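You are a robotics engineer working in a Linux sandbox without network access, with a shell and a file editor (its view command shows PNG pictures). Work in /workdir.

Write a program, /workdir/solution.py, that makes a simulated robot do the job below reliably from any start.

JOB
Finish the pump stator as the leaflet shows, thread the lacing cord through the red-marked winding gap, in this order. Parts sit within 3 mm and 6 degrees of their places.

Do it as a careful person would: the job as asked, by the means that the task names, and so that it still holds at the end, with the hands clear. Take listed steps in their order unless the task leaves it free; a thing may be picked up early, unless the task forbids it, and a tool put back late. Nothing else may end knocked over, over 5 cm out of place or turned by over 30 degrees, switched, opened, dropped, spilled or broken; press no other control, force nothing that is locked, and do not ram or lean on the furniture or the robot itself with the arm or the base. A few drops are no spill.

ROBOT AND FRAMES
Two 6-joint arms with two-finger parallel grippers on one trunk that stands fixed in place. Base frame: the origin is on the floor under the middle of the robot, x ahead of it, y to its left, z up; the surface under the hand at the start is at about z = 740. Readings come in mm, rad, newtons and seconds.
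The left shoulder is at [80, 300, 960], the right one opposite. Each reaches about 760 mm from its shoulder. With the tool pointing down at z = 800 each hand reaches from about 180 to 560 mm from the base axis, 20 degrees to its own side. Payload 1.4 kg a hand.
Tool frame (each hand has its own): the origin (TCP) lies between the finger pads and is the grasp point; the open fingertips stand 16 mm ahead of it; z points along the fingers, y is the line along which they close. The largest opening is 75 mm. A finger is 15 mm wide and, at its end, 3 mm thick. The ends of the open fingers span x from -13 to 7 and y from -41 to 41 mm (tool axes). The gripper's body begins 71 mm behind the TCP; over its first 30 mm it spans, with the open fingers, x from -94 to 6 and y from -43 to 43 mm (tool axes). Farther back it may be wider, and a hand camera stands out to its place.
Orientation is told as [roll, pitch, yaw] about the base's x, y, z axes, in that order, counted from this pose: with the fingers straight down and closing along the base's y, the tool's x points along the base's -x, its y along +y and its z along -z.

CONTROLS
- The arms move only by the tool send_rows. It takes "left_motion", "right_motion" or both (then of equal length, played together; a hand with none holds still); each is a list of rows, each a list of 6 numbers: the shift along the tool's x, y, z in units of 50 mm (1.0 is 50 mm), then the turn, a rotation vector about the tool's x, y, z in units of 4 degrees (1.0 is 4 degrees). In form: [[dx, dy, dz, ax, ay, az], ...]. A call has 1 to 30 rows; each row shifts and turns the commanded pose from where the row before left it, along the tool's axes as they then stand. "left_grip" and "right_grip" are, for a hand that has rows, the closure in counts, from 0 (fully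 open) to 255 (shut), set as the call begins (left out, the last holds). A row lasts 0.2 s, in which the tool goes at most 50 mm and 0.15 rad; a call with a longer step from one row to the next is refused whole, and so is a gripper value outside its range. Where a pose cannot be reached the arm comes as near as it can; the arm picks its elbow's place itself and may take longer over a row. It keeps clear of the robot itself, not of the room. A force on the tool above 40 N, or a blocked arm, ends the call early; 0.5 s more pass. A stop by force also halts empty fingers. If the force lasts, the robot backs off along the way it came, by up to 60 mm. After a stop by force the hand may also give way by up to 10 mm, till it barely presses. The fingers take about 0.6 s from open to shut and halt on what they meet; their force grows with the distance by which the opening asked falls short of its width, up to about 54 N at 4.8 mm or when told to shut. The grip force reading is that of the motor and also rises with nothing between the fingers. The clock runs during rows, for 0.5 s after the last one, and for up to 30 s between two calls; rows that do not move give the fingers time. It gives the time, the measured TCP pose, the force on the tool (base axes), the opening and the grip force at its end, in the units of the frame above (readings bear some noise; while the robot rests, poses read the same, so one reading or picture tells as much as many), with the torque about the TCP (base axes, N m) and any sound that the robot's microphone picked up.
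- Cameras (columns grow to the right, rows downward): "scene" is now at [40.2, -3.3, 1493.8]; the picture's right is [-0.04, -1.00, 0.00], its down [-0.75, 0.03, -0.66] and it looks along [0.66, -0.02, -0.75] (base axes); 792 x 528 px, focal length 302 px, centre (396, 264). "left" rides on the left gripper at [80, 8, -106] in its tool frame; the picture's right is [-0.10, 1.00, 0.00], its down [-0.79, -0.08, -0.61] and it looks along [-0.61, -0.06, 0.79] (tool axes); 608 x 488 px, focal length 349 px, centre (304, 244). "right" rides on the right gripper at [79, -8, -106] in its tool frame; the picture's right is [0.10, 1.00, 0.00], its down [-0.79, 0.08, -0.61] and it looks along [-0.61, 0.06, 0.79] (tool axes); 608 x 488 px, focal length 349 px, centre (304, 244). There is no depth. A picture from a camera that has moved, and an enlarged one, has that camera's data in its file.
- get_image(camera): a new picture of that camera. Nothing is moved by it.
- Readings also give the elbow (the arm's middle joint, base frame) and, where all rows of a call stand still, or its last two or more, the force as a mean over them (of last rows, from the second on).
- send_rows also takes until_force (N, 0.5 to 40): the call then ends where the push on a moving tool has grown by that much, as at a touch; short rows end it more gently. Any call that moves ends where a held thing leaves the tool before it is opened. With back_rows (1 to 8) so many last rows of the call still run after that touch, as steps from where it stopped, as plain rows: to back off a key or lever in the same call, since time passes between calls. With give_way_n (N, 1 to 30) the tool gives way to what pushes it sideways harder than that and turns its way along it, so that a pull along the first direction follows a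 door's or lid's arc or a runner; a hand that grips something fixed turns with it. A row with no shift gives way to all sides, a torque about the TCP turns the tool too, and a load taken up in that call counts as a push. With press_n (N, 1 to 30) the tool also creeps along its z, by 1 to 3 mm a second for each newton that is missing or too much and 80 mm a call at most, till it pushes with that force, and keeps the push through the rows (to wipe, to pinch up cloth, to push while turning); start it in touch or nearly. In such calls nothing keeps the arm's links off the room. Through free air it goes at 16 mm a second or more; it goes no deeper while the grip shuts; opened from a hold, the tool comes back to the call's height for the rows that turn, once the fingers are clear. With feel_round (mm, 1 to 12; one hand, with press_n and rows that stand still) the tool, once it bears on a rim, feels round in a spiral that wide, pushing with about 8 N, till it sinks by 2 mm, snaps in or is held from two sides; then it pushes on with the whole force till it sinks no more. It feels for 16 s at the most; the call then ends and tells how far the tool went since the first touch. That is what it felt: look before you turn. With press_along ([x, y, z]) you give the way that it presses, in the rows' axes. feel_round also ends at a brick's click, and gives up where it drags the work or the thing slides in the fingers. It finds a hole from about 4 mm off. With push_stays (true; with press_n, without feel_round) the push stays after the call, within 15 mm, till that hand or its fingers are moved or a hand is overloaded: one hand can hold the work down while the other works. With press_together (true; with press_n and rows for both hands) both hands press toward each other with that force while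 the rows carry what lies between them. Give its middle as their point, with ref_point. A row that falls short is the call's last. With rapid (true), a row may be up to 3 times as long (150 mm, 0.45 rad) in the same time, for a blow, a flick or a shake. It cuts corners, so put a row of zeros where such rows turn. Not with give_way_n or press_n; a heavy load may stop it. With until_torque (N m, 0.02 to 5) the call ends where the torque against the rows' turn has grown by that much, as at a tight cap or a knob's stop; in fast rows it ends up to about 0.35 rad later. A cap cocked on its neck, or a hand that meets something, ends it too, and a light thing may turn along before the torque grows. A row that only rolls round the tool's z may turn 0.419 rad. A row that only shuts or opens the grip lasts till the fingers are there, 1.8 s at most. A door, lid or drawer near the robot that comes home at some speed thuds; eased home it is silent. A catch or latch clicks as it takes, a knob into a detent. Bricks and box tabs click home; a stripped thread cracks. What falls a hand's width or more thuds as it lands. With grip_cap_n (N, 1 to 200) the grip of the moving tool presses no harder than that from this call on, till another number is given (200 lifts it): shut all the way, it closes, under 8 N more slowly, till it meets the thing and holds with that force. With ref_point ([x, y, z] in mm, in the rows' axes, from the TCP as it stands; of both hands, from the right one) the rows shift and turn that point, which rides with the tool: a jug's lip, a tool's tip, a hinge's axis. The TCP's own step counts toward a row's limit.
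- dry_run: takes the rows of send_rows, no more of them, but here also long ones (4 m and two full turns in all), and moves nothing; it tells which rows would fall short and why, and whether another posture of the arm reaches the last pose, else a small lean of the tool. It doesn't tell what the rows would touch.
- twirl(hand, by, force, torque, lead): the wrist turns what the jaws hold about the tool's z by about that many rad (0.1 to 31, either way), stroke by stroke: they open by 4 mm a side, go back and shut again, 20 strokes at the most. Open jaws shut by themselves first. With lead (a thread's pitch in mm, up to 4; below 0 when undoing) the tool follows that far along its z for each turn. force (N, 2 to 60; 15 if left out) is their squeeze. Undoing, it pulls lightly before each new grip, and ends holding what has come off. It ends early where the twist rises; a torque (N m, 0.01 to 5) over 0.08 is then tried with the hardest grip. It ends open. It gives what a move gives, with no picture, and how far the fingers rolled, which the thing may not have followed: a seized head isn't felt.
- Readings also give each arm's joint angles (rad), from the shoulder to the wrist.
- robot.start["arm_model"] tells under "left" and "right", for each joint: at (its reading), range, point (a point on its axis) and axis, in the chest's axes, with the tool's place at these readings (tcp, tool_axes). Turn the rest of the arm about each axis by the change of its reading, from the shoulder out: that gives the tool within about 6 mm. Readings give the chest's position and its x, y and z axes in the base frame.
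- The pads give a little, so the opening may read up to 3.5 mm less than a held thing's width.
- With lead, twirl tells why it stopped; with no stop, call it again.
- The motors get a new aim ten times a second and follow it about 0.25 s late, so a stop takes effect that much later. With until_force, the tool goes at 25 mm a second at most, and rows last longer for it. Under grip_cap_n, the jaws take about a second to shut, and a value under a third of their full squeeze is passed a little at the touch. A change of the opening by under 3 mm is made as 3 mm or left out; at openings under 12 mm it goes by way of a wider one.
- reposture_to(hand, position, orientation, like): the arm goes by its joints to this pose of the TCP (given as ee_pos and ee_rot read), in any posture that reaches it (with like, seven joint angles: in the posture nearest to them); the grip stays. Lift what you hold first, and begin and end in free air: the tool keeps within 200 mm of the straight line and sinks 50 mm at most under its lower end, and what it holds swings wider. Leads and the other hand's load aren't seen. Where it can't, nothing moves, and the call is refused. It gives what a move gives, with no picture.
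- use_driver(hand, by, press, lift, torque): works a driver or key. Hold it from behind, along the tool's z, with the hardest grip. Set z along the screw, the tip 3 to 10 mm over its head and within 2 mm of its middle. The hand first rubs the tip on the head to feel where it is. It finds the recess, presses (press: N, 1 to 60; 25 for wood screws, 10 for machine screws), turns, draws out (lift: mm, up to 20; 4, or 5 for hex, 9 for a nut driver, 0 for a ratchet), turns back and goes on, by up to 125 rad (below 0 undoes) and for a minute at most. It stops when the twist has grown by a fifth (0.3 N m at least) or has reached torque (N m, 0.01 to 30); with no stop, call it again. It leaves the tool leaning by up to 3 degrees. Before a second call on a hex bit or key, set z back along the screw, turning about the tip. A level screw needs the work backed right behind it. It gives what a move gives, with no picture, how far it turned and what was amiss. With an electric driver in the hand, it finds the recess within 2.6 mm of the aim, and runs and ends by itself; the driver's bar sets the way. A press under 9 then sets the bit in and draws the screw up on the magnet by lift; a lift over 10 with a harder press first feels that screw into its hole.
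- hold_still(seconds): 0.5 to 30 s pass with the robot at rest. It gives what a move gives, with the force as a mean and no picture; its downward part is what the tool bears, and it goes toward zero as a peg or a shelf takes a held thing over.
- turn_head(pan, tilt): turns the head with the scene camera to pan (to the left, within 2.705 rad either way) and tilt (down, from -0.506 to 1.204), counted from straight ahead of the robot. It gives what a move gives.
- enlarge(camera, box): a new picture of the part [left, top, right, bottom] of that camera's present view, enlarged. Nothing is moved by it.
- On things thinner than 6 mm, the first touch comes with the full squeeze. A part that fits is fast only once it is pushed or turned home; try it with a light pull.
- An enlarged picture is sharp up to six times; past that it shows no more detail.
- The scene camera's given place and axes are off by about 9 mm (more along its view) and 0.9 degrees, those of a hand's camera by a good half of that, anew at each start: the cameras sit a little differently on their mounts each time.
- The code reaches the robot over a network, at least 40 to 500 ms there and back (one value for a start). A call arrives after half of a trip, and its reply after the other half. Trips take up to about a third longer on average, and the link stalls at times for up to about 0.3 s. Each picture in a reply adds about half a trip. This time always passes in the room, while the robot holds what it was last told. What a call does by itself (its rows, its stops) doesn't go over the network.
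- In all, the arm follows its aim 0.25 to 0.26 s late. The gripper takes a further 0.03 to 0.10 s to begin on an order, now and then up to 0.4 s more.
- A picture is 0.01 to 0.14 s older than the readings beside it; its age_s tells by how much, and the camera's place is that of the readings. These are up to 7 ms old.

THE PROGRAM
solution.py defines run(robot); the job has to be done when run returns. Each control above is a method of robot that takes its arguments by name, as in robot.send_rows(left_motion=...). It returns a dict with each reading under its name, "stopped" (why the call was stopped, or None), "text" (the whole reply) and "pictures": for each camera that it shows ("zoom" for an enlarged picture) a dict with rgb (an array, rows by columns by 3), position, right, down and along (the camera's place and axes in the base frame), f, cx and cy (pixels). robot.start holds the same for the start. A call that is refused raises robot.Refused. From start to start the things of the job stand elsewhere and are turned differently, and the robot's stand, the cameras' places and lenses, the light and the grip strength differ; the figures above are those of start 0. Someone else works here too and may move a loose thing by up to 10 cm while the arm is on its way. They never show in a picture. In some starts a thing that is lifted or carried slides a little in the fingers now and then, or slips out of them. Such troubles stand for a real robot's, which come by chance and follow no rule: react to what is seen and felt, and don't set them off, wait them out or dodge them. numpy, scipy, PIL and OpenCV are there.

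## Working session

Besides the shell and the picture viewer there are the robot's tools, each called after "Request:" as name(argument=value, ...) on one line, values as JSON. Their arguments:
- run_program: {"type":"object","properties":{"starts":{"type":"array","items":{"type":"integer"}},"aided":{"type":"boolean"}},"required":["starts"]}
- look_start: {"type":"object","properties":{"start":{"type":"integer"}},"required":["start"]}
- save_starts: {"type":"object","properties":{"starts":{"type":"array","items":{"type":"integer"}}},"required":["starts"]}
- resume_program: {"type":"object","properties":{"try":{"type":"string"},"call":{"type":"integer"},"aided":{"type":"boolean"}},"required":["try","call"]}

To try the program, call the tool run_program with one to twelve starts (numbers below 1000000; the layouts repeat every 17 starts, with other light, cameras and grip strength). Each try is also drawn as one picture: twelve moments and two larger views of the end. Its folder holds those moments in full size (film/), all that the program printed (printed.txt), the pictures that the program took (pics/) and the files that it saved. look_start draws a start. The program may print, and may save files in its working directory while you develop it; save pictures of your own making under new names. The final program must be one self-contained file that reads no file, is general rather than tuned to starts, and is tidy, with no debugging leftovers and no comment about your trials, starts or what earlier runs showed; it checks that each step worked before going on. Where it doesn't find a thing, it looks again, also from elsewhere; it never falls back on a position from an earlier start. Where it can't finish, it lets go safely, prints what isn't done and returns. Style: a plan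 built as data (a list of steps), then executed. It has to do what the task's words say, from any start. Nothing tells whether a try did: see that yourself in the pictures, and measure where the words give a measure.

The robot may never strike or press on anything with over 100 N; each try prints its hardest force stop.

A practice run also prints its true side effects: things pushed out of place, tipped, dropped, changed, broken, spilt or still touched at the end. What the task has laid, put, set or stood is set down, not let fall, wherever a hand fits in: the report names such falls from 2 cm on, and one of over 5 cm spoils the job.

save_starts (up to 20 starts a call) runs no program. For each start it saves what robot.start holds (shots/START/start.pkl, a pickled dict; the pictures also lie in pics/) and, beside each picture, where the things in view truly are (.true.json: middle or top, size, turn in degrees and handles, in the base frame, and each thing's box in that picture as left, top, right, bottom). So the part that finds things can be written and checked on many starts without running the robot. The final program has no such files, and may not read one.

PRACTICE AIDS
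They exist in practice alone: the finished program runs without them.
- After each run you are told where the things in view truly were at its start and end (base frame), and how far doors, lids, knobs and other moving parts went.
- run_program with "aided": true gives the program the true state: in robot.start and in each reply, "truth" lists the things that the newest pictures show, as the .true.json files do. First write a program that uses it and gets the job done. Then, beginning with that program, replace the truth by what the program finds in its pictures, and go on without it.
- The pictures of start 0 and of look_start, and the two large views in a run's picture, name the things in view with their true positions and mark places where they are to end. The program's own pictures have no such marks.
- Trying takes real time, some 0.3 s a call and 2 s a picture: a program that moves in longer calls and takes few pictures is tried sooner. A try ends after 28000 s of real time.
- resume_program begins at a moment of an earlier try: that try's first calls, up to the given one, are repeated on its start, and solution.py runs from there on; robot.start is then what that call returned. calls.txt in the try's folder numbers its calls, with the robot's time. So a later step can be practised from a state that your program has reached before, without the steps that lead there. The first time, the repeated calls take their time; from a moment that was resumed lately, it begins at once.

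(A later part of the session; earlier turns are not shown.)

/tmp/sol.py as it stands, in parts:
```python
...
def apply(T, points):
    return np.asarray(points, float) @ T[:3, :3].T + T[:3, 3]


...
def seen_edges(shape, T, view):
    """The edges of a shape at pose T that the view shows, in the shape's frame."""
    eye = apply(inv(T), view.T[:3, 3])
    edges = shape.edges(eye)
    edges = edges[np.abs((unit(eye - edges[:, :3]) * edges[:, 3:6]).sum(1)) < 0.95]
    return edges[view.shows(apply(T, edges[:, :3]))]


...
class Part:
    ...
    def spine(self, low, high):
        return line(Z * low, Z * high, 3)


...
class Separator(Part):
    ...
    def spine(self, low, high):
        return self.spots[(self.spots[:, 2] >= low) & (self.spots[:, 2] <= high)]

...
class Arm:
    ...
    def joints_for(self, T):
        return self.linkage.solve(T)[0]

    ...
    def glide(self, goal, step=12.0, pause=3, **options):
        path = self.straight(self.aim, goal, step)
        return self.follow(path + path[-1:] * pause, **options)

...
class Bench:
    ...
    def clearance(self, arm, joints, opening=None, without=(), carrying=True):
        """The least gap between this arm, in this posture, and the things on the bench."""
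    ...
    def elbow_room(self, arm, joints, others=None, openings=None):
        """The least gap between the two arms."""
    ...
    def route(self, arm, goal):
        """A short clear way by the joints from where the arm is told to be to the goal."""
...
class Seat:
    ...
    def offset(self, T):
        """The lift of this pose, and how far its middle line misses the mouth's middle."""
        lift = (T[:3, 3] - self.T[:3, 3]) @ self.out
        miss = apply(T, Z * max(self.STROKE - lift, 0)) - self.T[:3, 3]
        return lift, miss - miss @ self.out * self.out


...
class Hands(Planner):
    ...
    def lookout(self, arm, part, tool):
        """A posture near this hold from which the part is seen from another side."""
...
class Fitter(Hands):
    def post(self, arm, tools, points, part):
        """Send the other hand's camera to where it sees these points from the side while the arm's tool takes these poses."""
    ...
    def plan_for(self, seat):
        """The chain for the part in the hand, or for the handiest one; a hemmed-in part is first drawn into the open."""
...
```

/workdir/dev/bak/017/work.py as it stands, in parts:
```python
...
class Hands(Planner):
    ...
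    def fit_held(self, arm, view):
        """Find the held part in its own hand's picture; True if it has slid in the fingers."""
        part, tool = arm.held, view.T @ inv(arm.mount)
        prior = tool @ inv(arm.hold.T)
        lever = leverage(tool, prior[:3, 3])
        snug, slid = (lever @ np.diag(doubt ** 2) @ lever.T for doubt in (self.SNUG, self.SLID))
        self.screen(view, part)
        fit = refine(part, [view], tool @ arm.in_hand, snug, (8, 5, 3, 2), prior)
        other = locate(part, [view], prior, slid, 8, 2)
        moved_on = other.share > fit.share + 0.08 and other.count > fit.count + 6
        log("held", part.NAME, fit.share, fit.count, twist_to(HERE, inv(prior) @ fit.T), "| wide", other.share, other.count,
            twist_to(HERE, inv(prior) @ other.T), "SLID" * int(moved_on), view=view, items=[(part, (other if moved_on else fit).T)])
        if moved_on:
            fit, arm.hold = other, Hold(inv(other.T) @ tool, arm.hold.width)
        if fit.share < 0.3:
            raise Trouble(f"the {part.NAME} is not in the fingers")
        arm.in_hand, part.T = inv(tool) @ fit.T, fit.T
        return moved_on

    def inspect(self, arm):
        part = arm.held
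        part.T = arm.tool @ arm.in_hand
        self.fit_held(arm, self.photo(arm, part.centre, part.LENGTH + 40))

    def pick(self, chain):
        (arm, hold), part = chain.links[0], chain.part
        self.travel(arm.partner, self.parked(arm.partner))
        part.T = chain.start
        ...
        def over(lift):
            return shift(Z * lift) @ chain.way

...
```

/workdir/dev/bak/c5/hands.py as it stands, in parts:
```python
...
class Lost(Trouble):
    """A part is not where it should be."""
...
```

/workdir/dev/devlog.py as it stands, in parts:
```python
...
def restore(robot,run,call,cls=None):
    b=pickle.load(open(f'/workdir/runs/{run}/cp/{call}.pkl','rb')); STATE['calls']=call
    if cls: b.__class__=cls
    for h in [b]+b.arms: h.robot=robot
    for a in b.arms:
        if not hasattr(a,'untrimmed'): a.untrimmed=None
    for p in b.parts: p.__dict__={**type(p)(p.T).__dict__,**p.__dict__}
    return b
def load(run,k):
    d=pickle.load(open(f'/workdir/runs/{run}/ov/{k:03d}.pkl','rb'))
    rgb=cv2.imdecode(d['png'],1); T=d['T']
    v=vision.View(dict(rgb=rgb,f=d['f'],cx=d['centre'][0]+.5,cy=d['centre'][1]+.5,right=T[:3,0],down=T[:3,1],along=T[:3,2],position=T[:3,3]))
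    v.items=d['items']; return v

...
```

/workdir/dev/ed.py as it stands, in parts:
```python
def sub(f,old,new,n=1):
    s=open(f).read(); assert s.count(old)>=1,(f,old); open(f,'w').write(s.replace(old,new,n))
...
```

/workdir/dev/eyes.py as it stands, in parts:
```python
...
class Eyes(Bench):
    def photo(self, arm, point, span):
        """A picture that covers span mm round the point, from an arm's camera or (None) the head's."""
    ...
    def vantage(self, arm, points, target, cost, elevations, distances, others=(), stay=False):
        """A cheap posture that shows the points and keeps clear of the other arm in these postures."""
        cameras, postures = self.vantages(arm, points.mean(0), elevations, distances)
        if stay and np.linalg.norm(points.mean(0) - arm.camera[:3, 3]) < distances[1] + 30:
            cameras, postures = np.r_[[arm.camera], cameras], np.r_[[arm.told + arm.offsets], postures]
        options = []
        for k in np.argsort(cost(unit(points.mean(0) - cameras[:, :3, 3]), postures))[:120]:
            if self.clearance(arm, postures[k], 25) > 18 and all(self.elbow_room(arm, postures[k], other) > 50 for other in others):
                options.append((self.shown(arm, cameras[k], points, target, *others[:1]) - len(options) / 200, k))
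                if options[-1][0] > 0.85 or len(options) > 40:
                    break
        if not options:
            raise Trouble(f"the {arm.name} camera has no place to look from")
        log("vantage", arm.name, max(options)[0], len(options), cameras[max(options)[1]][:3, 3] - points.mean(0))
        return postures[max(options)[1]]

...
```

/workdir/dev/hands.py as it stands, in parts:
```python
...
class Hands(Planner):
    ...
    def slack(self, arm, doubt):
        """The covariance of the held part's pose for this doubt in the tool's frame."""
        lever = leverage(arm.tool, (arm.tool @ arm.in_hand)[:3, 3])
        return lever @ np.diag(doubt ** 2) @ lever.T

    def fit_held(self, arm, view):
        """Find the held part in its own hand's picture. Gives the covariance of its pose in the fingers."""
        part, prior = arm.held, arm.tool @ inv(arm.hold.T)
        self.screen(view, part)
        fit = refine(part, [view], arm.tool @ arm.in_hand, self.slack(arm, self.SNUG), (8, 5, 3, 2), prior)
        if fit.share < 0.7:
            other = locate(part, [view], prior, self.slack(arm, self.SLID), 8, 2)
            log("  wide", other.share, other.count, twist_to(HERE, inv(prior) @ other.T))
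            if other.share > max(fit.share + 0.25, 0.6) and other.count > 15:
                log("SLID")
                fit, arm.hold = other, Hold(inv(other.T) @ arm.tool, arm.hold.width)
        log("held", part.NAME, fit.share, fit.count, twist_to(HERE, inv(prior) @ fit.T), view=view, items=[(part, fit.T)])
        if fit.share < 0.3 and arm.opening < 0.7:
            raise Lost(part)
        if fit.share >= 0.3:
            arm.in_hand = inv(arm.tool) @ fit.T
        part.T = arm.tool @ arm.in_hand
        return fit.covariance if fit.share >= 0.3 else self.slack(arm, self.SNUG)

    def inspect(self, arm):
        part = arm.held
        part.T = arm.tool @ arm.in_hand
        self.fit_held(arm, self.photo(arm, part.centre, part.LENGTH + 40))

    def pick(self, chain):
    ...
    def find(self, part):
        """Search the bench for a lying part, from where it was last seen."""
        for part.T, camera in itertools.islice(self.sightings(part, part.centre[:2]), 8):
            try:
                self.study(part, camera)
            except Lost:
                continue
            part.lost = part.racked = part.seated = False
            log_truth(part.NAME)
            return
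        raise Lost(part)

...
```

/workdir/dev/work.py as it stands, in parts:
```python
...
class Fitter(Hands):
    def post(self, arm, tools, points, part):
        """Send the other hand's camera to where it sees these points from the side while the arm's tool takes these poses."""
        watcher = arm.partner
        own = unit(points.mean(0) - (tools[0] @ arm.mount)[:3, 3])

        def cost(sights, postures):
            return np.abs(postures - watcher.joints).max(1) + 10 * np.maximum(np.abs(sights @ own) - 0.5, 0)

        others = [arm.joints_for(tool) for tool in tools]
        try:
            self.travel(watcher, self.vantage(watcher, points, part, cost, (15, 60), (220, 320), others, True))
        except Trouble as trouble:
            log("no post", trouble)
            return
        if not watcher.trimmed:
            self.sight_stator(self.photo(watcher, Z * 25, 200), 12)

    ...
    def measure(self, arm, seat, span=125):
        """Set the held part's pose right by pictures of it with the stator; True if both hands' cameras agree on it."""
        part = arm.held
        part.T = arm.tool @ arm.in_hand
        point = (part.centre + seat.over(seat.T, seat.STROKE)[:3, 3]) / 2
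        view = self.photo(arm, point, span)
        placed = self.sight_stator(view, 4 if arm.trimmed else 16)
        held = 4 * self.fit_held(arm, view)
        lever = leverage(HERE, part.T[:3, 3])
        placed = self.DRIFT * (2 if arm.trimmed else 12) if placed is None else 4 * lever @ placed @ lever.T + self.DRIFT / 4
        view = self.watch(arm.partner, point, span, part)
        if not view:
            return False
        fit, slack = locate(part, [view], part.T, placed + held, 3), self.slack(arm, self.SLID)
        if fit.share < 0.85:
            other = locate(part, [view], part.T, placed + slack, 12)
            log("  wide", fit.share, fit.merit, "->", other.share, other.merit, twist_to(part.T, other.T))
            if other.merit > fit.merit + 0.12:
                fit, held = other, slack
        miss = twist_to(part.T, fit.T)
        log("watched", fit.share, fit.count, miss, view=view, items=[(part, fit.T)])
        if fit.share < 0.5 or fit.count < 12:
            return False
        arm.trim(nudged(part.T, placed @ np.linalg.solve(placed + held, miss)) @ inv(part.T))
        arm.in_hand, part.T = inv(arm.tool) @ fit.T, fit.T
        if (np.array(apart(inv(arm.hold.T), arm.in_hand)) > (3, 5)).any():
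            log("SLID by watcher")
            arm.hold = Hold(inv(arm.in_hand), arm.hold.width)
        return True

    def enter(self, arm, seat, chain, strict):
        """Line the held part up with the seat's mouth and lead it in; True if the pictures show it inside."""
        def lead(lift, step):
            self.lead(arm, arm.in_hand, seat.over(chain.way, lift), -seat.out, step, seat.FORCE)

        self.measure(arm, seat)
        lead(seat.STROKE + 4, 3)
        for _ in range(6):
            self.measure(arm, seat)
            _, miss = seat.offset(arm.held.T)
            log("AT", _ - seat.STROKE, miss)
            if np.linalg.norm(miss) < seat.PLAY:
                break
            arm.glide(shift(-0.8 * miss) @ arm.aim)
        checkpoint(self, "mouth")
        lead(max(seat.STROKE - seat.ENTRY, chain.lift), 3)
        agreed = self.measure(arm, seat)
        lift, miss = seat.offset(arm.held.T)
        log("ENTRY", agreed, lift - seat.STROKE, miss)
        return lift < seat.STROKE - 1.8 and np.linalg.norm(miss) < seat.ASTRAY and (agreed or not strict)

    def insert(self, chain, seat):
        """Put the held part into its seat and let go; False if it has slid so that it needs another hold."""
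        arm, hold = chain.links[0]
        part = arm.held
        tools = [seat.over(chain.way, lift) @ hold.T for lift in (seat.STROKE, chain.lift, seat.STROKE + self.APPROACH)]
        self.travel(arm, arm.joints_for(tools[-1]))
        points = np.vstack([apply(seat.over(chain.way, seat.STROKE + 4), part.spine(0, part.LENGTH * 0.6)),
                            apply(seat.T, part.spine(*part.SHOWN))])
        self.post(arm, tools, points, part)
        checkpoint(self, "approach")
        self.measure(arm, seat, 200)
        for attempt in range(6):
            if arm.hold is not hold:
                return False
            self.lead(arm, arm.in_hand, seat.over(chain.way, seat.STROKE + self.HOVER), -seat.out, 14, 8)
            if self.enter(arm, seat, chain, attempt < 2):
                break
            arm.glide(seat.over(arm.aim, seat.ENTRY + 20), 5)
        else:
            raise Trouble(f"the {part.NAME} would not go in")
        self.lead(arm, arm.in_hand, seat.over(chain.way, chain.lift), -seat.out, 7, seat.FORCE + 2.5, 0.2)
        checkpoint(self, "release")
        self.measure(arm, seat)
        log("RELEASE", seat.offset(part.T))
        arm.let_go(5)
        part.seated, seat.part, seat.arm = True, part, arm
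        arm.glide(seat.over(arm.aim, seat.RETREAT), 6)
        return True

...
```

```bash
cd /workdir/dev; cat devlog.py drive.py drive.json build.py header.txt ed.py lg py ov.py
```

```text
"""development logging: log() prints to log.txt and keeps overlays"""
import builtins,time,os,pickle,cv2,numpy as np
import vision
np.set_printoptions(precision=2,suppress=True,linewidth=200)
T0=time.time(); N=[0]; STATE={'calls':0}
def fmt(a):
    if isinstance(a,(float,np.floating)): return f'{a:.2f}'
    if isinstance(a,np.ndarray) and a.shape==(6,) and STATE.get('deg',True): return str(np.r_[a[:3],np.degrees(a[3:])])
    return str(a).replace('np.float64','').replace('np.float32','').replace('array','')
def overlay(view,items):
    im=view.rgb.copy()
    for shape,T in items:
        e=vision.seen_edges(shape,T,view)
        if len(e)==0: continue
        e=vision.moved(T,e); px,n,_=vision.image_edges(view,e); off,st=vision.seek_edges(view,e,2.5)
        for p,o,s in zip(px,off,st):
            cv2.circle(im,(int(round(p[0])),int(round(p[1]))),1,(0,255,0) if s>0.2 and abs(o)<1.2 else (255,0,255),-1)
    return im[::-1,::-1] if view.size[0]<700 else im
def log(*a,view=None,items=()):
    tag=''
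    if view is not None and not STATE.get('offline'):
        os.makedirs('ov',exist_ok=True); N[0]+=1; tag=f'[ov{N[0]}]'
        cv2.imwrite(f'ov/{N[0]:03d}.jpg',overlay(view,items)[:,:,::-1])
        pickle.dump(dict(png=cv2.imencode('.png',view.rgb)[1],f=view.f,centre=view.centre,T=view.T,items=[(type(s).__name__,T) for s,T in items]),open(f'ov/{N[0]:03d}.pkl','wb'))
    line=f"{time.time()-T0:5.0f} c{STATE.get('calls',0)} t{STATE.get('time',0):.0f} "+' '.join(fmt(x) for x in a)+' '+tag
    if STATE.get('offline'): print(line)
    else:
        with open('log.txt','a') as f: f.write(line+'\n')
builtins.log=log
class Spy:
    """counts calls, keeps the truth"""
    def __init__(s,robot):
        s.r=robot; s.start=robot.start; s.Refused=robot.Refused; s.truth=robot.start.get('truth')
        log('wall clock',time.time())
    def __getattr__(s,name):
        def call(**k):
            r=getattr(s.r,name)(**k); STATE['calls']=STATE.get('calls',0)+1
            if 'time' in r: STATE['time']=r['time']
            if r.get('truth'): s.truth=STATE['truth']=r['truth']
            if r.get('stopped'): log('STOPPED',r['stopped'])
            snd=[l for l in r.get('text','').split('\n') if 'sound' in l or 'heard' in l or 'short' in l]
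            if snd: log('TEXT',snd)
            return r
        return call
import copy
def checkpoint(b,tag=''):
    """save the program's state beside the number of calls made"""
    if STATE.get('offline'): return
    holders=[b]+b.arms; robot=b.robot
    for h in holders: h.robot=None
    try:
        os.makedirs('cp',exist_ok=True); pickle.dump(b,open(f"cp/{STATE['calls']}.pkl",'wb'))
    finally:
        for h in holders: h.robot=robot
    log('CHECKPOINT',STATE['calls'],tag)
builtins.checkpoint=checkpoint
def restore(robot,run,call,cls=None):
    b=pickle.load(open(f'/workdir/runs/{run}/cp/{call}.pkl','rb')); STATE['calls']=call
    if cls: b.__class__=cls
    for h in [b]+b.arms: h.robot=robot
    for a in b.arms:
        if not hasattr(a,'untrimmed'): a.untrimmed=None
    for p in b.parts: p.__dict__={**type(p)(p.T).__dict__,**p.__dict__}
    return b
def load(run,k):
    d=pickle.load(open(f'/workdir/runs/{run}/ov/{k:03d}.pkl','rb'))
    rgb=cv2.imdecode(d['png'],1); T=d['T']
    v=vision.View(dict(rgb=rgb,f=d['f'],cx=d['centre'][0]+.5,cy=d['centre'][1]+.5,right=T[:3,0],down=T[:3,1],along=T[:3,2],position=T[:3,3]))
    v.items=d['items']; return v

LAY=[(600,50),(550,50),(550,0),(600,0),(550,100),(500,150),(550,-50),(600,-50)]
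SOF={0:0,1:1,4:1,5:1,9:1,13:1,15:1,2:2,3:3,8:3,14:3,6:4,12:4,7:5,16:5,10:6,11:7}
def log_truth(name):
    if STATE.get('offline'): return
    S=np.r_[LAY[SOF[int(os.getcwd().split('start')[-1].split('_')[0])%17]],840]-5
    out=[]
    for t in STATE.get('truth',[]) if isinstance(STATE.get('truth',[]),list) else STATE['truth']['things']:
        kind=t['name'].split()[-1]
        if kind in('wedge','separator','sleeve','bodkin') and (name=='ALL' or kind==name.split()[-1]):
            c=np.array(t['centre'])-S; r=np.hypot(*c[:2])
            if r<100: out.append(f"{t['name'][:1]}{kind[:2]} a{np.degrees(np.arctan2(c[1],c[0])):.1f} r{r:.1f} z{c[2]:.0f} t{t['tilt']} y{t['yaw']:.0f}")
            elif kind=='bodkin' or t['tilt']>8: out.append(f"{t['name']} {c} t{t['tilt']} y{t['yaw']:.0f}")
    log('TRUTH',' | '.join(out))
builtins.log_truth=log_truth
"""development driver: runs job.plan with logging, checkpoints, step choice and resuming (see drive.json)"""
import devlog,traceback,os,json,builtins,resource
builtins.traceback=traceback
from job import *
def run(robot):
    start=os.getcwd().split('start')[-1].split('_')[0]
    conf=json.load(open('/workdir/dev/drive.json')); conf={**conf.get('all',{}),**conf.get(start,{})}
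    robot=devlog.Spy(robot)
    try:
        if 'resume' in conf:
            job=devlog.restore(robot,*conf['resume'],Job)
        else:
            job=Job(robot); job.steps=plan(job); job.index=0
        if 'before' in conf: exec(conf['before'])
        while job.index<len(job.steps):
            step=job.steps[job.index]
            if job.index not in conf.get('skip',[]) and job.index<conf.get('stop',99):
                log('=====',job.index,step.name,'MB',resource.getrusage(resource.RUSAGE_SELF).ru_maxrss//1024)
                checkpoint(job,f'step {job.index}')
                trouble=job.attempt(step)
                if trouble:
                    log('GAVE UP',step.name,trouble); print('gave up',step.name,trouble)
                    if any(a.held for a in job.arms) or job.index<5: return
            job.index+=1
        log('end',view=job.photo(None,np.array([-40,0,-20.]),260)); log_truth('ALL')
    except Exception:
        log(traceback.format_exc()); print('exception')
{"33":{"skip":[5,6,7,8,9,10,11,12,13,14,15,16]},
 "20":{"skip":[5,6,7,8,9,10,11,12,13,14,15,16]},
 "27":{"skip":[5,6,7,8,9,10,17,18,19,20]},
 "23":{"stop":11}}
"""concatenate the modules into one file without the development calls: build.py OUT"""
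import ast,re,sys,builtins,symtable
MODULES='geom vision shapes body arm bench eyes grips hands work lace job'.split()
DEV={'log','log_truth','checkpoint'}
def strip(src):
    tree=ast.parse(src); drop=set()
    def dev(n):
        if isinstance(n,ast.Expr) and isinstance(n.value,ast.Call) and getattr(n.value.func,'id','') in DEV: return True
        if isinstance(n,(ast.For,ast.If)) and not n.orelse and all(dev(b) for b in n.body): return True
        return isinstance(n,ast.ImportFrom) and n.module in MODULES
    for n in ast.walk(tree):
        if isinstance(n,ast.stmt) and dev(n): drop|=set(range(n.lineno,n.end_lineno+1))
    return '\n'.join(l for k,l in enumerate(src.split('\n'),1) if k not in drop).strip('\n')
head=open('/workdir/dev/header.txt').read()
text=head+'\n\n\n'.join(strip(open(f'/workdir/dev/{m}.py').read()) for m in MODULES)+'\n'
top=symtable.symtable(text,'solution','exec'); known={s.get_name() for s in top.get_symbols() if s.is_assigned() or s.is_imported() or s.is_namespace()}|set(dir(builtins))
def walk(t):
    for s in t.get_symbols():
        if s.is_global() and s.is_referenced() and s.get_name() not in known: print('UNKNOWN',s.get_name(),'in',t.get_name())
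        if t.get_type()=='function' and s.is_local() and s.is_assigned() and not s.is_referenced() and s.get_name()!='_' and not any(s.get_name() in c.get_identifiers() for c in allkids(t)): print('unused',s.get_name(),'in',t.get_name())
    for c in t.get_children(): walk(c)
def allkids(t): return [k for c in t.get_children() for k in [c]+allkids(c)]
walk(top)
tree=ast.parse(text)
attrs={n.attr for n in ast.walk(tree) if isinstance(n,ast.Attribute)}|{n.id for n in ast.walk(tree) if isinstance(n,ast.Name) and isinstance(n.ctx,ast.Load)}
defs={n.name for n in ast.walk(tree) if isinstance(n,(ast.FunctionDef,ast.ClassDef))}|{n.id for n in ast.walk(tree) if isinstance(n,ast.Name) and isinstance(n.ctx,ast.Store)}|{n.attr for n in ast.walk(tree) if isinstance(n,ast.Attribute) and isinstance(n.ctx,ast.Store)}
print('never used:',sorted(d for d in defs-attrs if d not in('run','_','__init__')))
print('self.? :',sorted({n.attr for n in ast.walk(tree) if isinstance(n,ast.Attribute) and getattr(n.value,'id','') in('self','arm','seat','part','Job','Stator','Gripper','giver','taker')}-defs))
print('long lines:',[k for k,l in enumerate(text.split('\n'),1) if len(l)>140], 'lines',text.count('\n'))
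open(sys.argv[1],'w').write(text)
"""Finish the pump stator as the leaflet shows, then thread the lacing cord through the red-marked winding gap.

Six wedges go into the open slots, three separators into the groove and three sleeves onto the leads of their colours;
then the bodkin takes the cord through the gap. Things are found by fitting their outlines to pictures, and the
stator serves as the reference by which the arms' errors are measured. Lengths are in mm. The plan is at the end.
"""

def sub(f,old,new,n=1):
    s=open(f).read(); assert s.count(old)>=1,(f,old); open(f,'w').write(s.replace(old,new,n))
def cut(f,a,b,new):
    s=open(f).read(); i=s.index(a); j=s.index(b,i) if b else len(s); open(f,'w').write(s[:i]+new+s[j:])
#!/bin/bash
# lg RUN FROM_PATTERN [N] [WIDTH]: the log without the small moves
sed -n "/$2/,\$p" /workdir/runs/$1/log.txt | grep -v "  lead \|  settle \|^  \(File\|  \)\|^Traceback\|^ *$" | head -${3:-60} | cut -c1-${4:-170}
#!/bin/bash
OMP_NUM_THREADS=1 PYTHONPATH=/workdir/dev:$PYTHONPATH exec python3 "$@"
import sys,cv2
from sheet import sheet
run=sys.argv[1]; idx=[int(a) for a in sys.argv[2].split(',')]
sheet([cv2.imread(f'/workdir/runs/{run}/ov/{i:03d}.jpg')[:,:,::-1] for i in idx],'/tmp/s.png',int(sys.argv[3]) if len(sys.argv)>3 else 2,idx,float(sys.argv[4]) if len(sys.argv)>4 else 1)
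```

```bash
cd /workdir; ls shots | sort -n | tr '\n' ' '; echo; grep -h "STOPPED\|TEXT" runs/*/log.txt | sed 's/^ *[0-9]* c[0-9]* t[0-9]* //' | sed 's/[0-9.]\+/N/g' | sort | uniq -c | sort -rn | head -20; cat > /tmp/b.py <<'E'
import json,glob,numpy as np,devlog
for s in range(17):
    f=glob.glob(f'/workdir/shots/{s}/pics/*scene*.true.json')
    if not f: continue
    d=json.load(open(f[0])); things=d if isinstance(d,list) else d['things']
    S=np.r_[devlog.LAY[devlog.SOF[s]],840]-5
    for t in things:
        if 'bodkin' in t['name']: print(s,t['name'],np.array(t['centre'])-S,t.get('size'),t.get('tilt'),t.get('yaw'))
print([t['name'] for t in things])
E
dev/py /tmp/b.py
```

```text
0 1 2 3 4 5 6 7 8 9 10 11 12 13 14 15 16 
     30 STOPPED stopped in row N (left hand): the force on the tool passed its limit at N N (the readings are from after the stop); the commanded pose is now the measured one 
      2 STOPPED stopped in row N (left hand): the force on the tool changed by as much as was asked; the commanded pose now lies on the row's line, as far along as the tool got 
      1 TEXT ['right hand out of reach, approached as far as the arm can: row N (row N: the arm is stretched; short by N mm and N rad)'] 
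      1 TEXT ['heard: thud, thud, thud'] 
      1 TEXT ['heard: thud'] 
      1 STOPPED stopped in row N (right hand): the force on the tool passed its limit at N N (the readings are from after the stop); the commanded pose is now the measured one 
      1 STOPPED stopped in row N (right hand): the force on the tool changed by as much as was asked; the commanded pose now lies on the row's line, as far along as the tool got 
0 lacing bodkin [ -78. -150.  -80.] [58.0, 5.0, 3.0] 0 -91.0
1 lacing bodkin [ -57. -158.  -89.] [58.0, 5.0, 3.0] 90 -91.0
2 lacing bodkin [ -64. -148.  -80.] [58.0, 5.0, 3.0] 0 -86.0
3 lacing bodkin [ -56. -147.  -89.] [58.0, 5.0, 3.0] 90 -94.0
4 lacing bodkin [ -66. -151.  -80.] [58.0, 5.0, 3.0] 0 -87.0
5 lacing bodkin [ -65. -162.  -80.] [58.0, 5.0, 3.0] 0 -86.0
7 lacing bodkin [ -76. -164.  -80.] [58.0, 5.0, 3.0] 18 -89.0
9 lacing bodkin [ -71. -153.  -80.] [58.0, 5.0, 3.0] 0 -86.0
13 lacing bodkin [ -71. -147.  -80.] [58.0, 5.0, 3.0] 0 -95.0
14 lacing bodkin [ -62. -148.  -80.] [58.0, 5.0, 3.0] 0 -92.0
15 lacing bodkin [ -72. -163.  -81.] [58.0, 5.0, 3.0] 18 -88.0
16 lacing bodkin [ -52. -151.  -93.] [58.0, 5.0, 3.0] 90 -90.0
['slot wedge', 'slot wedge', 'slot wedge', 'slot wedge', 'slot wedge', 'slot wedge', 'phase separator', 'phase separator', 'phase separator', 'red lead sleeve', 'yellow lead sleeve', 'blue lead sleeve', 'lacing cord', 'red-marked winding gap', 'lacing bodkin', 'pump stator leaflet']
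```

```bash
cd /workdir/dev; ./lg 023_start33 "===== 17" 40 200; echo; ./lg 023_start20 "===== 17" 30 200
```

```text
  189 c42 t128 ===== 17 finding the bodkin MB 370 
  189 c42 t128 CHECKPOINT 42 step 17 
  197 c44 t134 lying lacing bodkin [((0.2), (0.44), ([ 26., -30., -87.]), ([-0.7 ,  0.72, -0.  ])), ((0.21), (0.42), ([ 15., -17., -87.]), ([-0.48,  0.88,  0.  ])), ((0.19), (0.44), ([ 16., -24., -87.
  197 c44 t134 vantage left 1.00 1 [-59.73   2.47 201.61] 
  213 c46 t146 rests 0.89 143 [-3.17 -5.35  2.76  0.02 -0.14 -0.22] [ov23]
  223 c46 t146 study [(0, (0.56), (0.66), ([ -53.4, -149. ,  -91. ]), ([ 1.  , -0.01, -0.02])), (0, (0.59), (0.69), ([ -52.6, -149.5,  -93.5]), ([ 0.01, -1.  , -0.07])), (0, (0.65), (0.78), ([ -53.4, 
  223 c46 t146 vantage left 0.79 41 [-178.73    5.39  144.69] 
  238 c48 t161 rests 0.78 170 [-1.22 -4.12  1.8  -0.13 -0.25  0.15] [ov25]
  240 c48 t161 study [((0.95), (0.69), (0.78), ([ -52.7, -149.6,  -94.6]), ([-1.  ,  0.01,  0.  ])), ((0.89), (0.67), (0.91), ([ -52.3, -149.7,  -95.2]), ([ 0.  , -1.  , -0.02])), ((0.89), (0.67), (0.
  240 c48 t161 TRUTH lacing bodkin [ -52. -151.  -93.] t90 y-90 
  240 c48 t161 ===== 18 bodkin in the marked gap MB 370 
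  240 c48 t161 CHECKPOINT 48 step 18 
  258 c48 t161 fingering 61 -0.51 right [ 0.14  0.24 -0.96] [0. 0. 0. 0. 0. 0.] 
  258 c48 t161 vantage right 1.00 1 [-61.56  38.47 192.5 ] 
  283 c51 t194 look right lacing bodkin 0.62 37 [-2.75 -0.22 -0.53 -0.19 -0.01  0.13] [0.97 1.03 2.8 ] [ov27]
  291 c55 t202 look right lacing bodkin 0.43 29 [-0.15  0.6   2.17  0.81  0.1   0.07] [1.31 0.28 1.71] [ov28]
  325 c67 t227 lying lacing bodkin [((0.24), (0.51), ([ 30., -34., -87.]), ([-0.76,  0.65, -0.  ])), ((0.19), (0.43), ([ 27., -36., -87.]), ([ 0.71, -0.71,  0.  ])), ((0.18), (0.43), ([ 20., -24., -87
  331 c68 t227 lying lacing bodkin [((0.13), (0.37), ([ -54., -146.,  -87.]), ([ 0.02, -1.  ,  0.  ])), ((0.12), (0.39), ([ -54., -151.,  -87.]), ([-0.01,  1.  , -0.  ])), ((0.09), (0.29), ([ -54., -1
  338 c69 t227 lying lacing bodkin [((0.12), (0.27), ([ -44., -484.,  -87.]), ([ 0.77, -0.64, -0.  ])), ((0.1), (0.26), ([ -56., -474.,  -87.]), ([ 0.79, -0.62, -0.  ])), ((0.1), (0.25), ([ -41., -487
  344 c70 t227 lying lacing bodkin [((0.22), (0.4), ([ 85., 103., -87.]), ([-0.91, -0.41,  0.  ])), ((0.19), (0.45), ([ 21., -30., -87.]), ([-0.72,  0.69,  0.  ])), ((0.2), (0.42), ([ 76.,  94., -87.]
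  350 c71 t227 lying lacing bodkin [((0.25), (0.54), ([156.,  13., -87.]), ([0.25, 0.97, 0.  ])), ((0.26), (0.48), ([151.,  -4., -87.]), ([-0.29, -0.96,  0.  ])), ((0.24), (0.46), ([153.,   5., -87.])
  356 c72 t227 lying lacing bodkin [((0.21), (0.4), ([ -43., -485.,  -87.]), ([ 0.75, -0.66, -0.  ])), ((0.18), (0.36), ([ -41., -487.,  -87.]), ([ 0.74, -0.67,  0.  ])), ((0.15), (0.33), ([ -36., -49
  356 c72 t227 vantage right 0.91 1 [-43.52 -48.53 200.61] 
  364 c74 t249 rests 0.00 0 [0. 0. 0. 0. 0. 0.] [ov35]
  365 c74 t249 study [(0, (0.01), (0.0), ([ -42.7, -485.4,  -87.1]), ([ 1.,  0., -0.])), (0, 0.0, 0.0, ([ -42.7, -485.4,  -87.1]), ([ 0., -1., -0.])), (0, (0.01), (0.0), ([ -42.7, -485.4,  -87.1]), ([
  370 c75 t249 lying lacing bodkin [((0.18), (0.57), ([-31., -54., -87.]), ([ 0.75, -0.66,  0.  ])), ((0.18), (0.45), ([-47., -35., -87.]), ([-0.6,  0.8, -0. ])), ((0.15), (0.42), ([-44., -38., -87.])
  376 c76 t249 lying lacing bodkin [] [ov38]
  381 c77 t249 lying lacing bodkin [((0.27), (0.47), ([155.,  24., -87.]), ([0.1, 1. , 0. ])), ((0.24), (0.46), ([155.,  10., -87.]), ([ 0.29,  0.96, -0.  ])), ((0.23), (0.46), ([155.,  10., -87.]), (
  381 c77 t249 vantage left 1.00 1 [-139.4   180.06  282.17] 
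  391 c79 t264 lying lacing bodkin [((0.23), (0.37), ([ -57., -150.,  -87.]), ([ 0.02, -1.  , -0.  ])), ((0.19), (0.43), ([ -57., -151.,  -87.]), ([-0.,  1.,  0.])), ((0.18), (0.44), ([ -57., -151.,  
  391 c79 t264 vantage left 1.00 1 [-74.51  -4.02 188.23] 
  399 c81 t270 rests 0.91 158 [-2.62 -4.72  2.4  -0.03 -0.19 -0.08] [ov41]
  408 c81 t270 study [(0, (0.39), (0.41), ([ -55.9, -152.8,  -87.2]), ([ 1., -0.,  0.])), (0, (0.63), (0.86), ([ -54. , -149.8,  -90.2]), ([ 0.02, -0.98, -0.2 ])), (0, (0.45), (0.53), ([ -54.4, -150. 
  409 c81 t270 vantage left 0.67 41 [-132.13  -28.36  105.47] 
  423 c83 t283 rests 0.82 179 [-1.58 -4.4   2.1  -0.01 -0.31  0.2 ] [ov43]
  426 c83 t283 study [((0.96), (0.73), (0.92), ([ -52.6, -149.2,  -95. ]), ([-0.02,  1.  , -0.02])), ((0.92), (0.73), (0.9), ([ -52.6, -149.2,  -95. ]), ([ 0.02, -1.  , -0.02])), ((0.74), (0.72), (0.8
  426 c83 t283 TRUTH lacing bodkin [ -53. -151.  -93.] t90 y-90 
  435 c83 t283 fingering 136 -1.20 right [ 0.24  0.14 -0.96] [0. 0. 0. 0. 0. 0.] 
  435 c83 t283 vantage right 1.00 1 [-79.45 -80.85 132.72] 
  463 c87 t308 look right lacing bodkin 0.83 49 [-1.96 -2.03 -2.84  0.07  0.13 -0.11] [1.38 1.1  2.11] [ov45]

  122 c33 t92 ===== 17 finding the bodkin MB 373 
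  122 c33 t92 CHECKPOINT 33 step 17 
  130 c34 t92 lying lacing bodkin [((0.25), (0.53), ([ 48., -55., -87.]), ([-0.74,  0.67, -0.  ])), ((0.27), (0.44), ([ -57., -147.,  -87.]), ([-0.06, -1.  ,  0.  ])), ((0.23), (0.47), ([ -57., -148.,
  130 c34 t92 vantage right 0.90 1 [-92.23   4.74 213.09] 
  139 c36 t106 rests 0.72 163 [-1.26 -0.88  1.14 -0.06 -0.07  0.29] [ov14]
  149 c36 t106 study [(0, (0.43), (0.56), ([ -57.3, -145. ,  -88.6]), ([1.  , 0.  , 0.03])), (0, (0.82), (0.95), ([ -54.9, -145.6,  -92.9]), ([ 0.01, -1.  ,  0.06])), (0, (0.43), (0.56), ([ -57.4, -14
  149 c36 t106 vantage right 0.16 41 [-171.92   14.12  143.11] 
  164 c38 t120 rests 0.76 152 [-1.33 -3.37 -0.29 -0.09  0.03  0.39] [ov16]
  167 c38 t120 study [((1.12), (0.49), (0.61), ([ -56. , -145.4,  -89.3]), ([-0.01,  1.  , -0.  ])), ((1.11), (0.49), (0.61), ([ -56. , -145.4,  -89.3]), ([ 0.01, -1.  , -0.  ])), ((0.72), (0.4), (0.3
  167 c38 t120 TRUTH lacing bodkin [ -56. -147.  -89.] t90 y-94 
  167 c38 t120 ===== 18 bodkin in the marked gap MB 373 
  167 c38 t120 CHECKPOINT 38 step 18 
  181 c38 t120 chain 66.70 [('right', 96), ('left', 47), ('right', 20)] 9.00 
  183 c38 t120 fingering 77 -2.63 right [ 0.28  0.   -0.96] [0. 0. 0. 0. 0. 0.] 
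  183 c38 t120 vantage right 0.85 2 [-123.1   -50.62  160.88] 
  200 c40 t141 look right lacing bodkin 0.88 75 [-1.98 -1.41 -1.89 -0.11  0.83  0.67] [0.96 0.48 1.22] [ov18]
  209 c44 t148 look right lacing bodkin 0.60 74 [ 0.15 -1.24  1.52 -0.67  0.28 -0.7 ] [0.69 0.32 0.98] [ov19]
  237 c56 t170 lying lacing bodkin [((0.27), (0.51), ([ 46., -53., -87.]), ([-0.71,  0.7 , -0.  ])), ((0.29), (0.46), ([ -58., -147.,  -87.]), ([ 0., -1., -0.])), ((0.21), (0.48), ([160., -28., -87.])
  237 c56 t170 vantage right 0.95 10 [-47.28   4.61 204.89] 
  245 c58 t177 rests 0.75 130 [-6.31  3.44  3.24 -0.03 -0.01  0.73] [ov21]
  254 c58 t177 study [(0, (0.4), (0.41), ([ -58.8, -146.4,  -88.2]), ([ 1., -0.,  0.])), (0, (0.61), (0.64), ([ -58. , -144.9,  -88.7]), ([-0.  , -1.  ,  0.01])), (0, (0.44), (0.47), ([ -58.8, -146.3,
  254 c58 t177 vantage right 0.77 41 [-151.69   20.43  120.98] 
  264 c60 t189 rests 0.81 158 [-1.5  -3.37 -0.36 -0.1   0.03  0.41] [ov23]
  267 c60 t189 study [((0.9), (0.52), (0.61), ([ -58. , -145. ,  -88.4]), ([0., 1., 0.])), ((0.9), (0.52), (0.61), ([ -58. , -145. ,  -88.4]), ([-0., -1.,  0.])), ((0.73), (0.35), (0.37), ([ -58.3, -1
  267 c60 t189 TRUTH lacing bodkin [ -58. -147.  -89.] t90 y-90 
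  270 c60 t189 chain 66.86 [('right', 96), ('left', 47), ('right', 20)] 9.00 
  272 c60 t189 fingering 70 -2.63 right [ 0.28  0.   -0.96] [0. 0. 0. 0. 0. 0.] 
  272 c60 t189 vantage right 0.88 25 [ 11.68  69.   172.73] 
  284 c62 t202 look right lacing bodkin 0.96 110 [-0.72 -2.27 -0.18 -0.14  2.4   0.13] [0.18 0.61 2.35] [ov25]
  289 c65 t206 look right lacing bodkin 0.70 80 [-0.12 -0.05 -0.75  0.14 -0.24 -0.09] [0.7  0.53 1.16] [ov26]
```

```bash
cd /workdir/dev; mkdir -p bak/c6; cp *.py bak/c6/; cat > /tmp/e.py <<'E'
from ed import *
sub('eyes.py','''postures))[:120]:
            if self.clearance(arm, postures[k], 25) > 18 and all(self.elbow_room(arm, postures[k], other) > 50 for other in others):''','''postures))[:1500]:
            if all(self.elbow_room(arm, postures[k], other) > 35 for other in others) and self.clearance(arm, postures[k], 25) > 18:''')
sub('hands.py','''        if fit.share < 0.3 and arm.opening < 0.7:
            raise Lost(part)
        if fit.share >= 0.3:
            arm.in_hand = inv(arm.tool) @ fit.T
        part.T = arm.tool @ arm.in_hand
        return fit.covariance if fit.share >= 0.3 else self.slack(arm, self.SNUG)

    def inspect(self, arm):
        part = arm.held
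        part.T = arm.tool @ arm.in_hand
        self.fit_held(arm, self.photo(arm, part.centre, part.LENGTH + 40))
''','''        if fit.share < 0.3:
            return None
        arm.in_hand, part.T = inv(arm.tool) @ fit.T, fit.T
        return fit.covariance

    def inspect(self, arm):
        """See how the held part sits in the fingers; of a thin one, only the picture tells that it is there."""
        part = arm.held
        part.T = arm.tool @ arm.in_hand
        view = self.photo(arm, part.centre, part.LENGTH + 40)
        if self.fit_held(arm, view) is None and arm.opening < 0.7 and len(seen_edges(part, part.T, view)) > 30:
            raise Lost(part)
''')
sub('hands.py','Gives the covariance of its pose in the fingers."""','Gives the covariance of its pose in the fingers, or None."""')
sub('work.py','''        held = 4 * self.fit_held(arm, view)
''','''        held = self.fit_held(arm, view)
        held = 4 * (self.slack(arm, self.SNUG) if held is None else held)
''')
sub('work.py','''            arm.glide(seat.over(arm.aim, seat.ENTRY + 20), 5)
''','''            arm.glide(seat.over(arm.aim, seat.ENTRY + 20), 5)
            self.inspect(arm)
''')
sub('work.py','''            _, miss = seat.offset(arm.held.T)
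            log("AT", _ - seat.STROKE, miss)
''','''            miss = seat.offset(arm.held.T)[1]
            log("AT", seat.offset(arm.held.T)[0] - seat.STROKE, miss)
''')
sub('work.py','''        except Trouble as trouble:
            log("no post", trouble)
''','''        except Lost:
            raise
        except Trouble:
            log("no post", traceback.format_exc()[-80:])
''')
E
./py /tmp/e.py; ./lg 023_start23 "===== 5" 30 160; grep -n "no post" -B3 /workdir/runs/023_start27/log.txt | cut -c1-150 | head -30
```

```text
  130 c31 t97 ===== 5 slot wedge at 56.25 degrees MB 373 
  130 c31 t97 CHECKPOINT 31 step 5 
  137 c31 t97 chain 86.47 [('left', 4), ('right', 36), ('left', 61), ('right', 6)] 33.00 
  137 c31 t97 vantage left 1.00 1 [-85.37 101.96 121.43] 
  149 c33 t116 look left slot wedge 1.00 86 [ 7.36  5.9  -1.29  1.11 -1.56  0.93] [1.81 1.96 1.68] [ov13]
  158 c37 t124 look left slot wedge 1.00 81 [ 0.92 -0.82 -1.07  0.48  0.32 -0.58] [1.07 0.17 0.16] [ov14]
  170 c43 t137 closed 7.80 [-0.17  0.12  0.95  0.01 -0.14 -0.01] [0.42 0.28 0.33] 
  178 c45 t140 held slot wedge 0.98 107 [-0.33  0.19  0.62  0.28  0.39 -0.06] [ov15]
  178 c45 t140 chain 85.72 [('left', 64), ('right', 36), ('left', 61), ('right', 6)] 33.00 
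  194 c47 t148 held slot wedge 0.99 108 [-0.5   0.06  0.72  0.13  0.22 -0.05] [ov16]
  194 c47 t148 CHECKPOINT 47 meeting 
  197 c48 t148 TROUBLE the right camera has no place to look from Traceback (most recent call last):
arm.Trouble: the right camera has no place to look from
 [ov17]
  197 c48 t148 CHECKPOINT 48 trouble 
  198 c48 t148 chain 85.72 [('left', 64), ('right', 36), ('left', 61), ('right', 6)] 33.00 
  200 c49 t148 held slot wedge 1.00 109 [-0.48  0.02  0.72  0.09  0.23 -0.05] [ov18]
  200 c49 t148 CHECKPOINT 49 meeting 
  203 c50 t148 TROUBLE the right camera has no place to look from Traceback (most recent call last):
arm.Trouble: the right camera has no place to look from
 [ov19]
  203 c50 t148 CHECKPOINT 50 trouble 
  203 c50 t148 chain 85.72 [('left', 64), ('right', 36), ('left', 61), ('right', 6)] 33.00 
  205 c51 t148 held slot wedge 0.99 108 [-0.47 -0.01  0.71  0.06  0.21 -0.05] [ov20]
  205 c51 t148 CHECKPOINT 51 meeting 
  209 c52 t148 TROUBLE the right camera has no place to look from Traceback (most recent call last):
arm.Trouble: the right camera has no place to look from
 [ov21]
  209 c52 t148 CHECKPOINT 52 trouble 
  209 c52 t148 chain 85.72 [('left', 64), ('right', 36), ('left', 61), ('right', 6)] 33.00 
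148-  330 c105 t204 SEATED 0.84 137 [ 0.71 -0.2  -0.02  0.14 -6.68  0.12] 
149-  330 c105 t204 TRUTH pse a22.2 r58.3 z33 t10 y-68 
150-  335 c105 t204 fingering 110 -1.78 right [ 0.32  0.56 -0.77] [4.75 1.97 0.   0.   0.   0.  ] 
151:  356 c107 t221 no post the left camera has no place to look from 
--
589- 1890 c377 t885 closed 6.50 [ 0.51  0.43 -0.16 -0.09  0.3  -0.16] [0.61 0.09 0.51] 
590- 1896 c379 t888 held red sleeve 0.97 65 [ 0.25 -0.41  0.92 -0.17  0.1   0.24] [ov233]
591- 1896 c379 t888 chain 0.35 [('right', 40)] 3.00 
592: 1906 c380 t895 no post the left camera has no place to look from 
--
697- 2072 c451 t986   wide 0.67 55 [ 1.01  0.13  0.65  0.13 -0.81  0.02] 
698- 2072 c451 t986 held yellow sleeve 0.67 56 [ 0.99  0.13  0.65  0.12 -0.81  0.01] [ov260]
699- 2072 c451 t986 chain 0.41 [('right', 40)] 3.00 
700: 2082 c452 t992 no post the left camera has no place to look from 
--
817- 2260 c528 t1089 closed 6.50 [-1.    0.07  0.45 -0.34 -0.1   0.16] [-1.14  0.16  0.01] 
818- 2265 c530 t1091 held blue sleeve 0.82 69 [-0.88  0.31  0.09  0.22  0.52  0.08] [ov299]
819- 2266 c530 t1091 chain 0.00 [('right', 40)] 3.00 
820: 2277 c531 t1097 no post the left camera has no place to look from 
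```

```bash
cd /workdir/dev; ls ../runs/023_start27/cp | sort -n | tr '\n' ' '; cat > /tmp/t.py <<'E'
import devlog,time,traceback,builtins
builtins.traceback=traceback
devlog.STATE['offline']=True
from job import *
j=devlog.restore(None,'023_start23',47,Job)
seat=j.steps[j.index].arguments[0]
ch=j.plan_for(seat)
(giver,given),(taker,taken)=ch.links[:2]
part=giver.held
t=time.time(); q=j.lookout(taker,part,part.T@taken.T); print(time.time()-t,np.degrees(q),j.elbow_room(taker,q), np.degrees(taker.joints_for(part.T@taken.T)))
t=time.time()
for _ in range(50): j.elbow_room(taker,q)
print((time.time()-t)/50)
t=time.time()
for _ in range(50): j.clearance(taker,q)
print((time.time()-t)/50)
print(j.route(taker,q) is not None)
E
./py /tmp/t.py
```

```text
0.pkl 4.pkl 6.pkl 16.pkl 27.pkl 33.pkl 48.pkl 71.pkl 82.pkl 86.pkl 123.pkl 136.pkl 151.pkl 163.pkl 167.pkl 169.pkl 181.pkl 194.pkl 202.pkl 235.pkl 271.pkl 305.pkl 338.pkl 369.pkl 380.pkl 391.pkl 407.pkl 422.pkl 436.pkl 439.pkl 440.pkl 452.pkl 464.pkl 486.pkl 503.pkl 516.pkl 519.pkl 520.pkl 531.pkl 542.pkl 567.pkl 581.pkl 596.pkl 599.pkl 600.pkl     0 c47 t0 chain 85.72 [('left', 64), ('right', 36), ('left', 61), ('right', 6)] 33.00 
    3 c47 t0 vantage right 0.73 3 [  14.51 -186.68  147.88] 
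2.456531047821045 [  3.47  39.72  77.13  95.93 -43.86  26.59] 37.560915432774806 [  79.5    37.53  101.5    63.85   67.94 -101.34]
0.0011583662033081055
0.0033491945266723635
True
```

```bash
cd /workdir/dev; cat > /tmp/t.py <<'E'
import devlog,time,traceback,builtins
builtins.traceback=traceback
devlog.STATE['offline']=True
from job import *
for cp in (380,452,531):
    j=devlog.restore(None,'023_start27',cp,Job)
    seat=j.steps[j.index].arguments[0]
    chain=j.plan_for(seat)
    arm, hold = chain.links[0]; part=arm.held
    tools = [seat.over(chain.way, lift) @ hold.T for lift in (seat.STROKE, chain.lift, seat.STROKE + j.APPROACH)]
    points = np.vstack([apply(seat.over(chain.way, seat.STROKE + 4), part.spine(0, part.LENGTH * 0.6)), apply(seat.T, part.spine(*part.SHOWN))])
    def travel(a,q,o=None): print('travel',np.degrees(q),j.route(a,q) is not None)
    j.travel=travel; j.sight_stator=lambda *a:None; j.photo=lambda *a:None
    t=time.time(); j.post(arm,tools,points,part); print(time.time()-t)
E
./py /tmp/t.py
```

```text
    0 c380 t0 chain 0.35 [('right', 40)] 3.00 
    1 c380 t0 vantage left 0.92 1 [-174.05  238.9   102.33] 
travel [-10.17   7.07  87.68  33.18  18.88  10.7 ] True
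0.371290922164917
    1 c452 t0 chain 0.41 [('right', 40)] 3.00 
    2 c452 t0 vantage left 0.96 1 [-131.04  250.5   124.05] 
travel [-8.64 15.2  71.73 50.76 23.45 18.99] True
0.3664407730102539
    3 c531 t0 chain 0.00 [('right', 40)] 3.00 
    3 c531 t0 vantage left 0.92 1 [-156.48  250.89   92.67] 
travel [-2.67  9.9  87.17 42.9  37.43  2.94] True
0.5347230434417725
```

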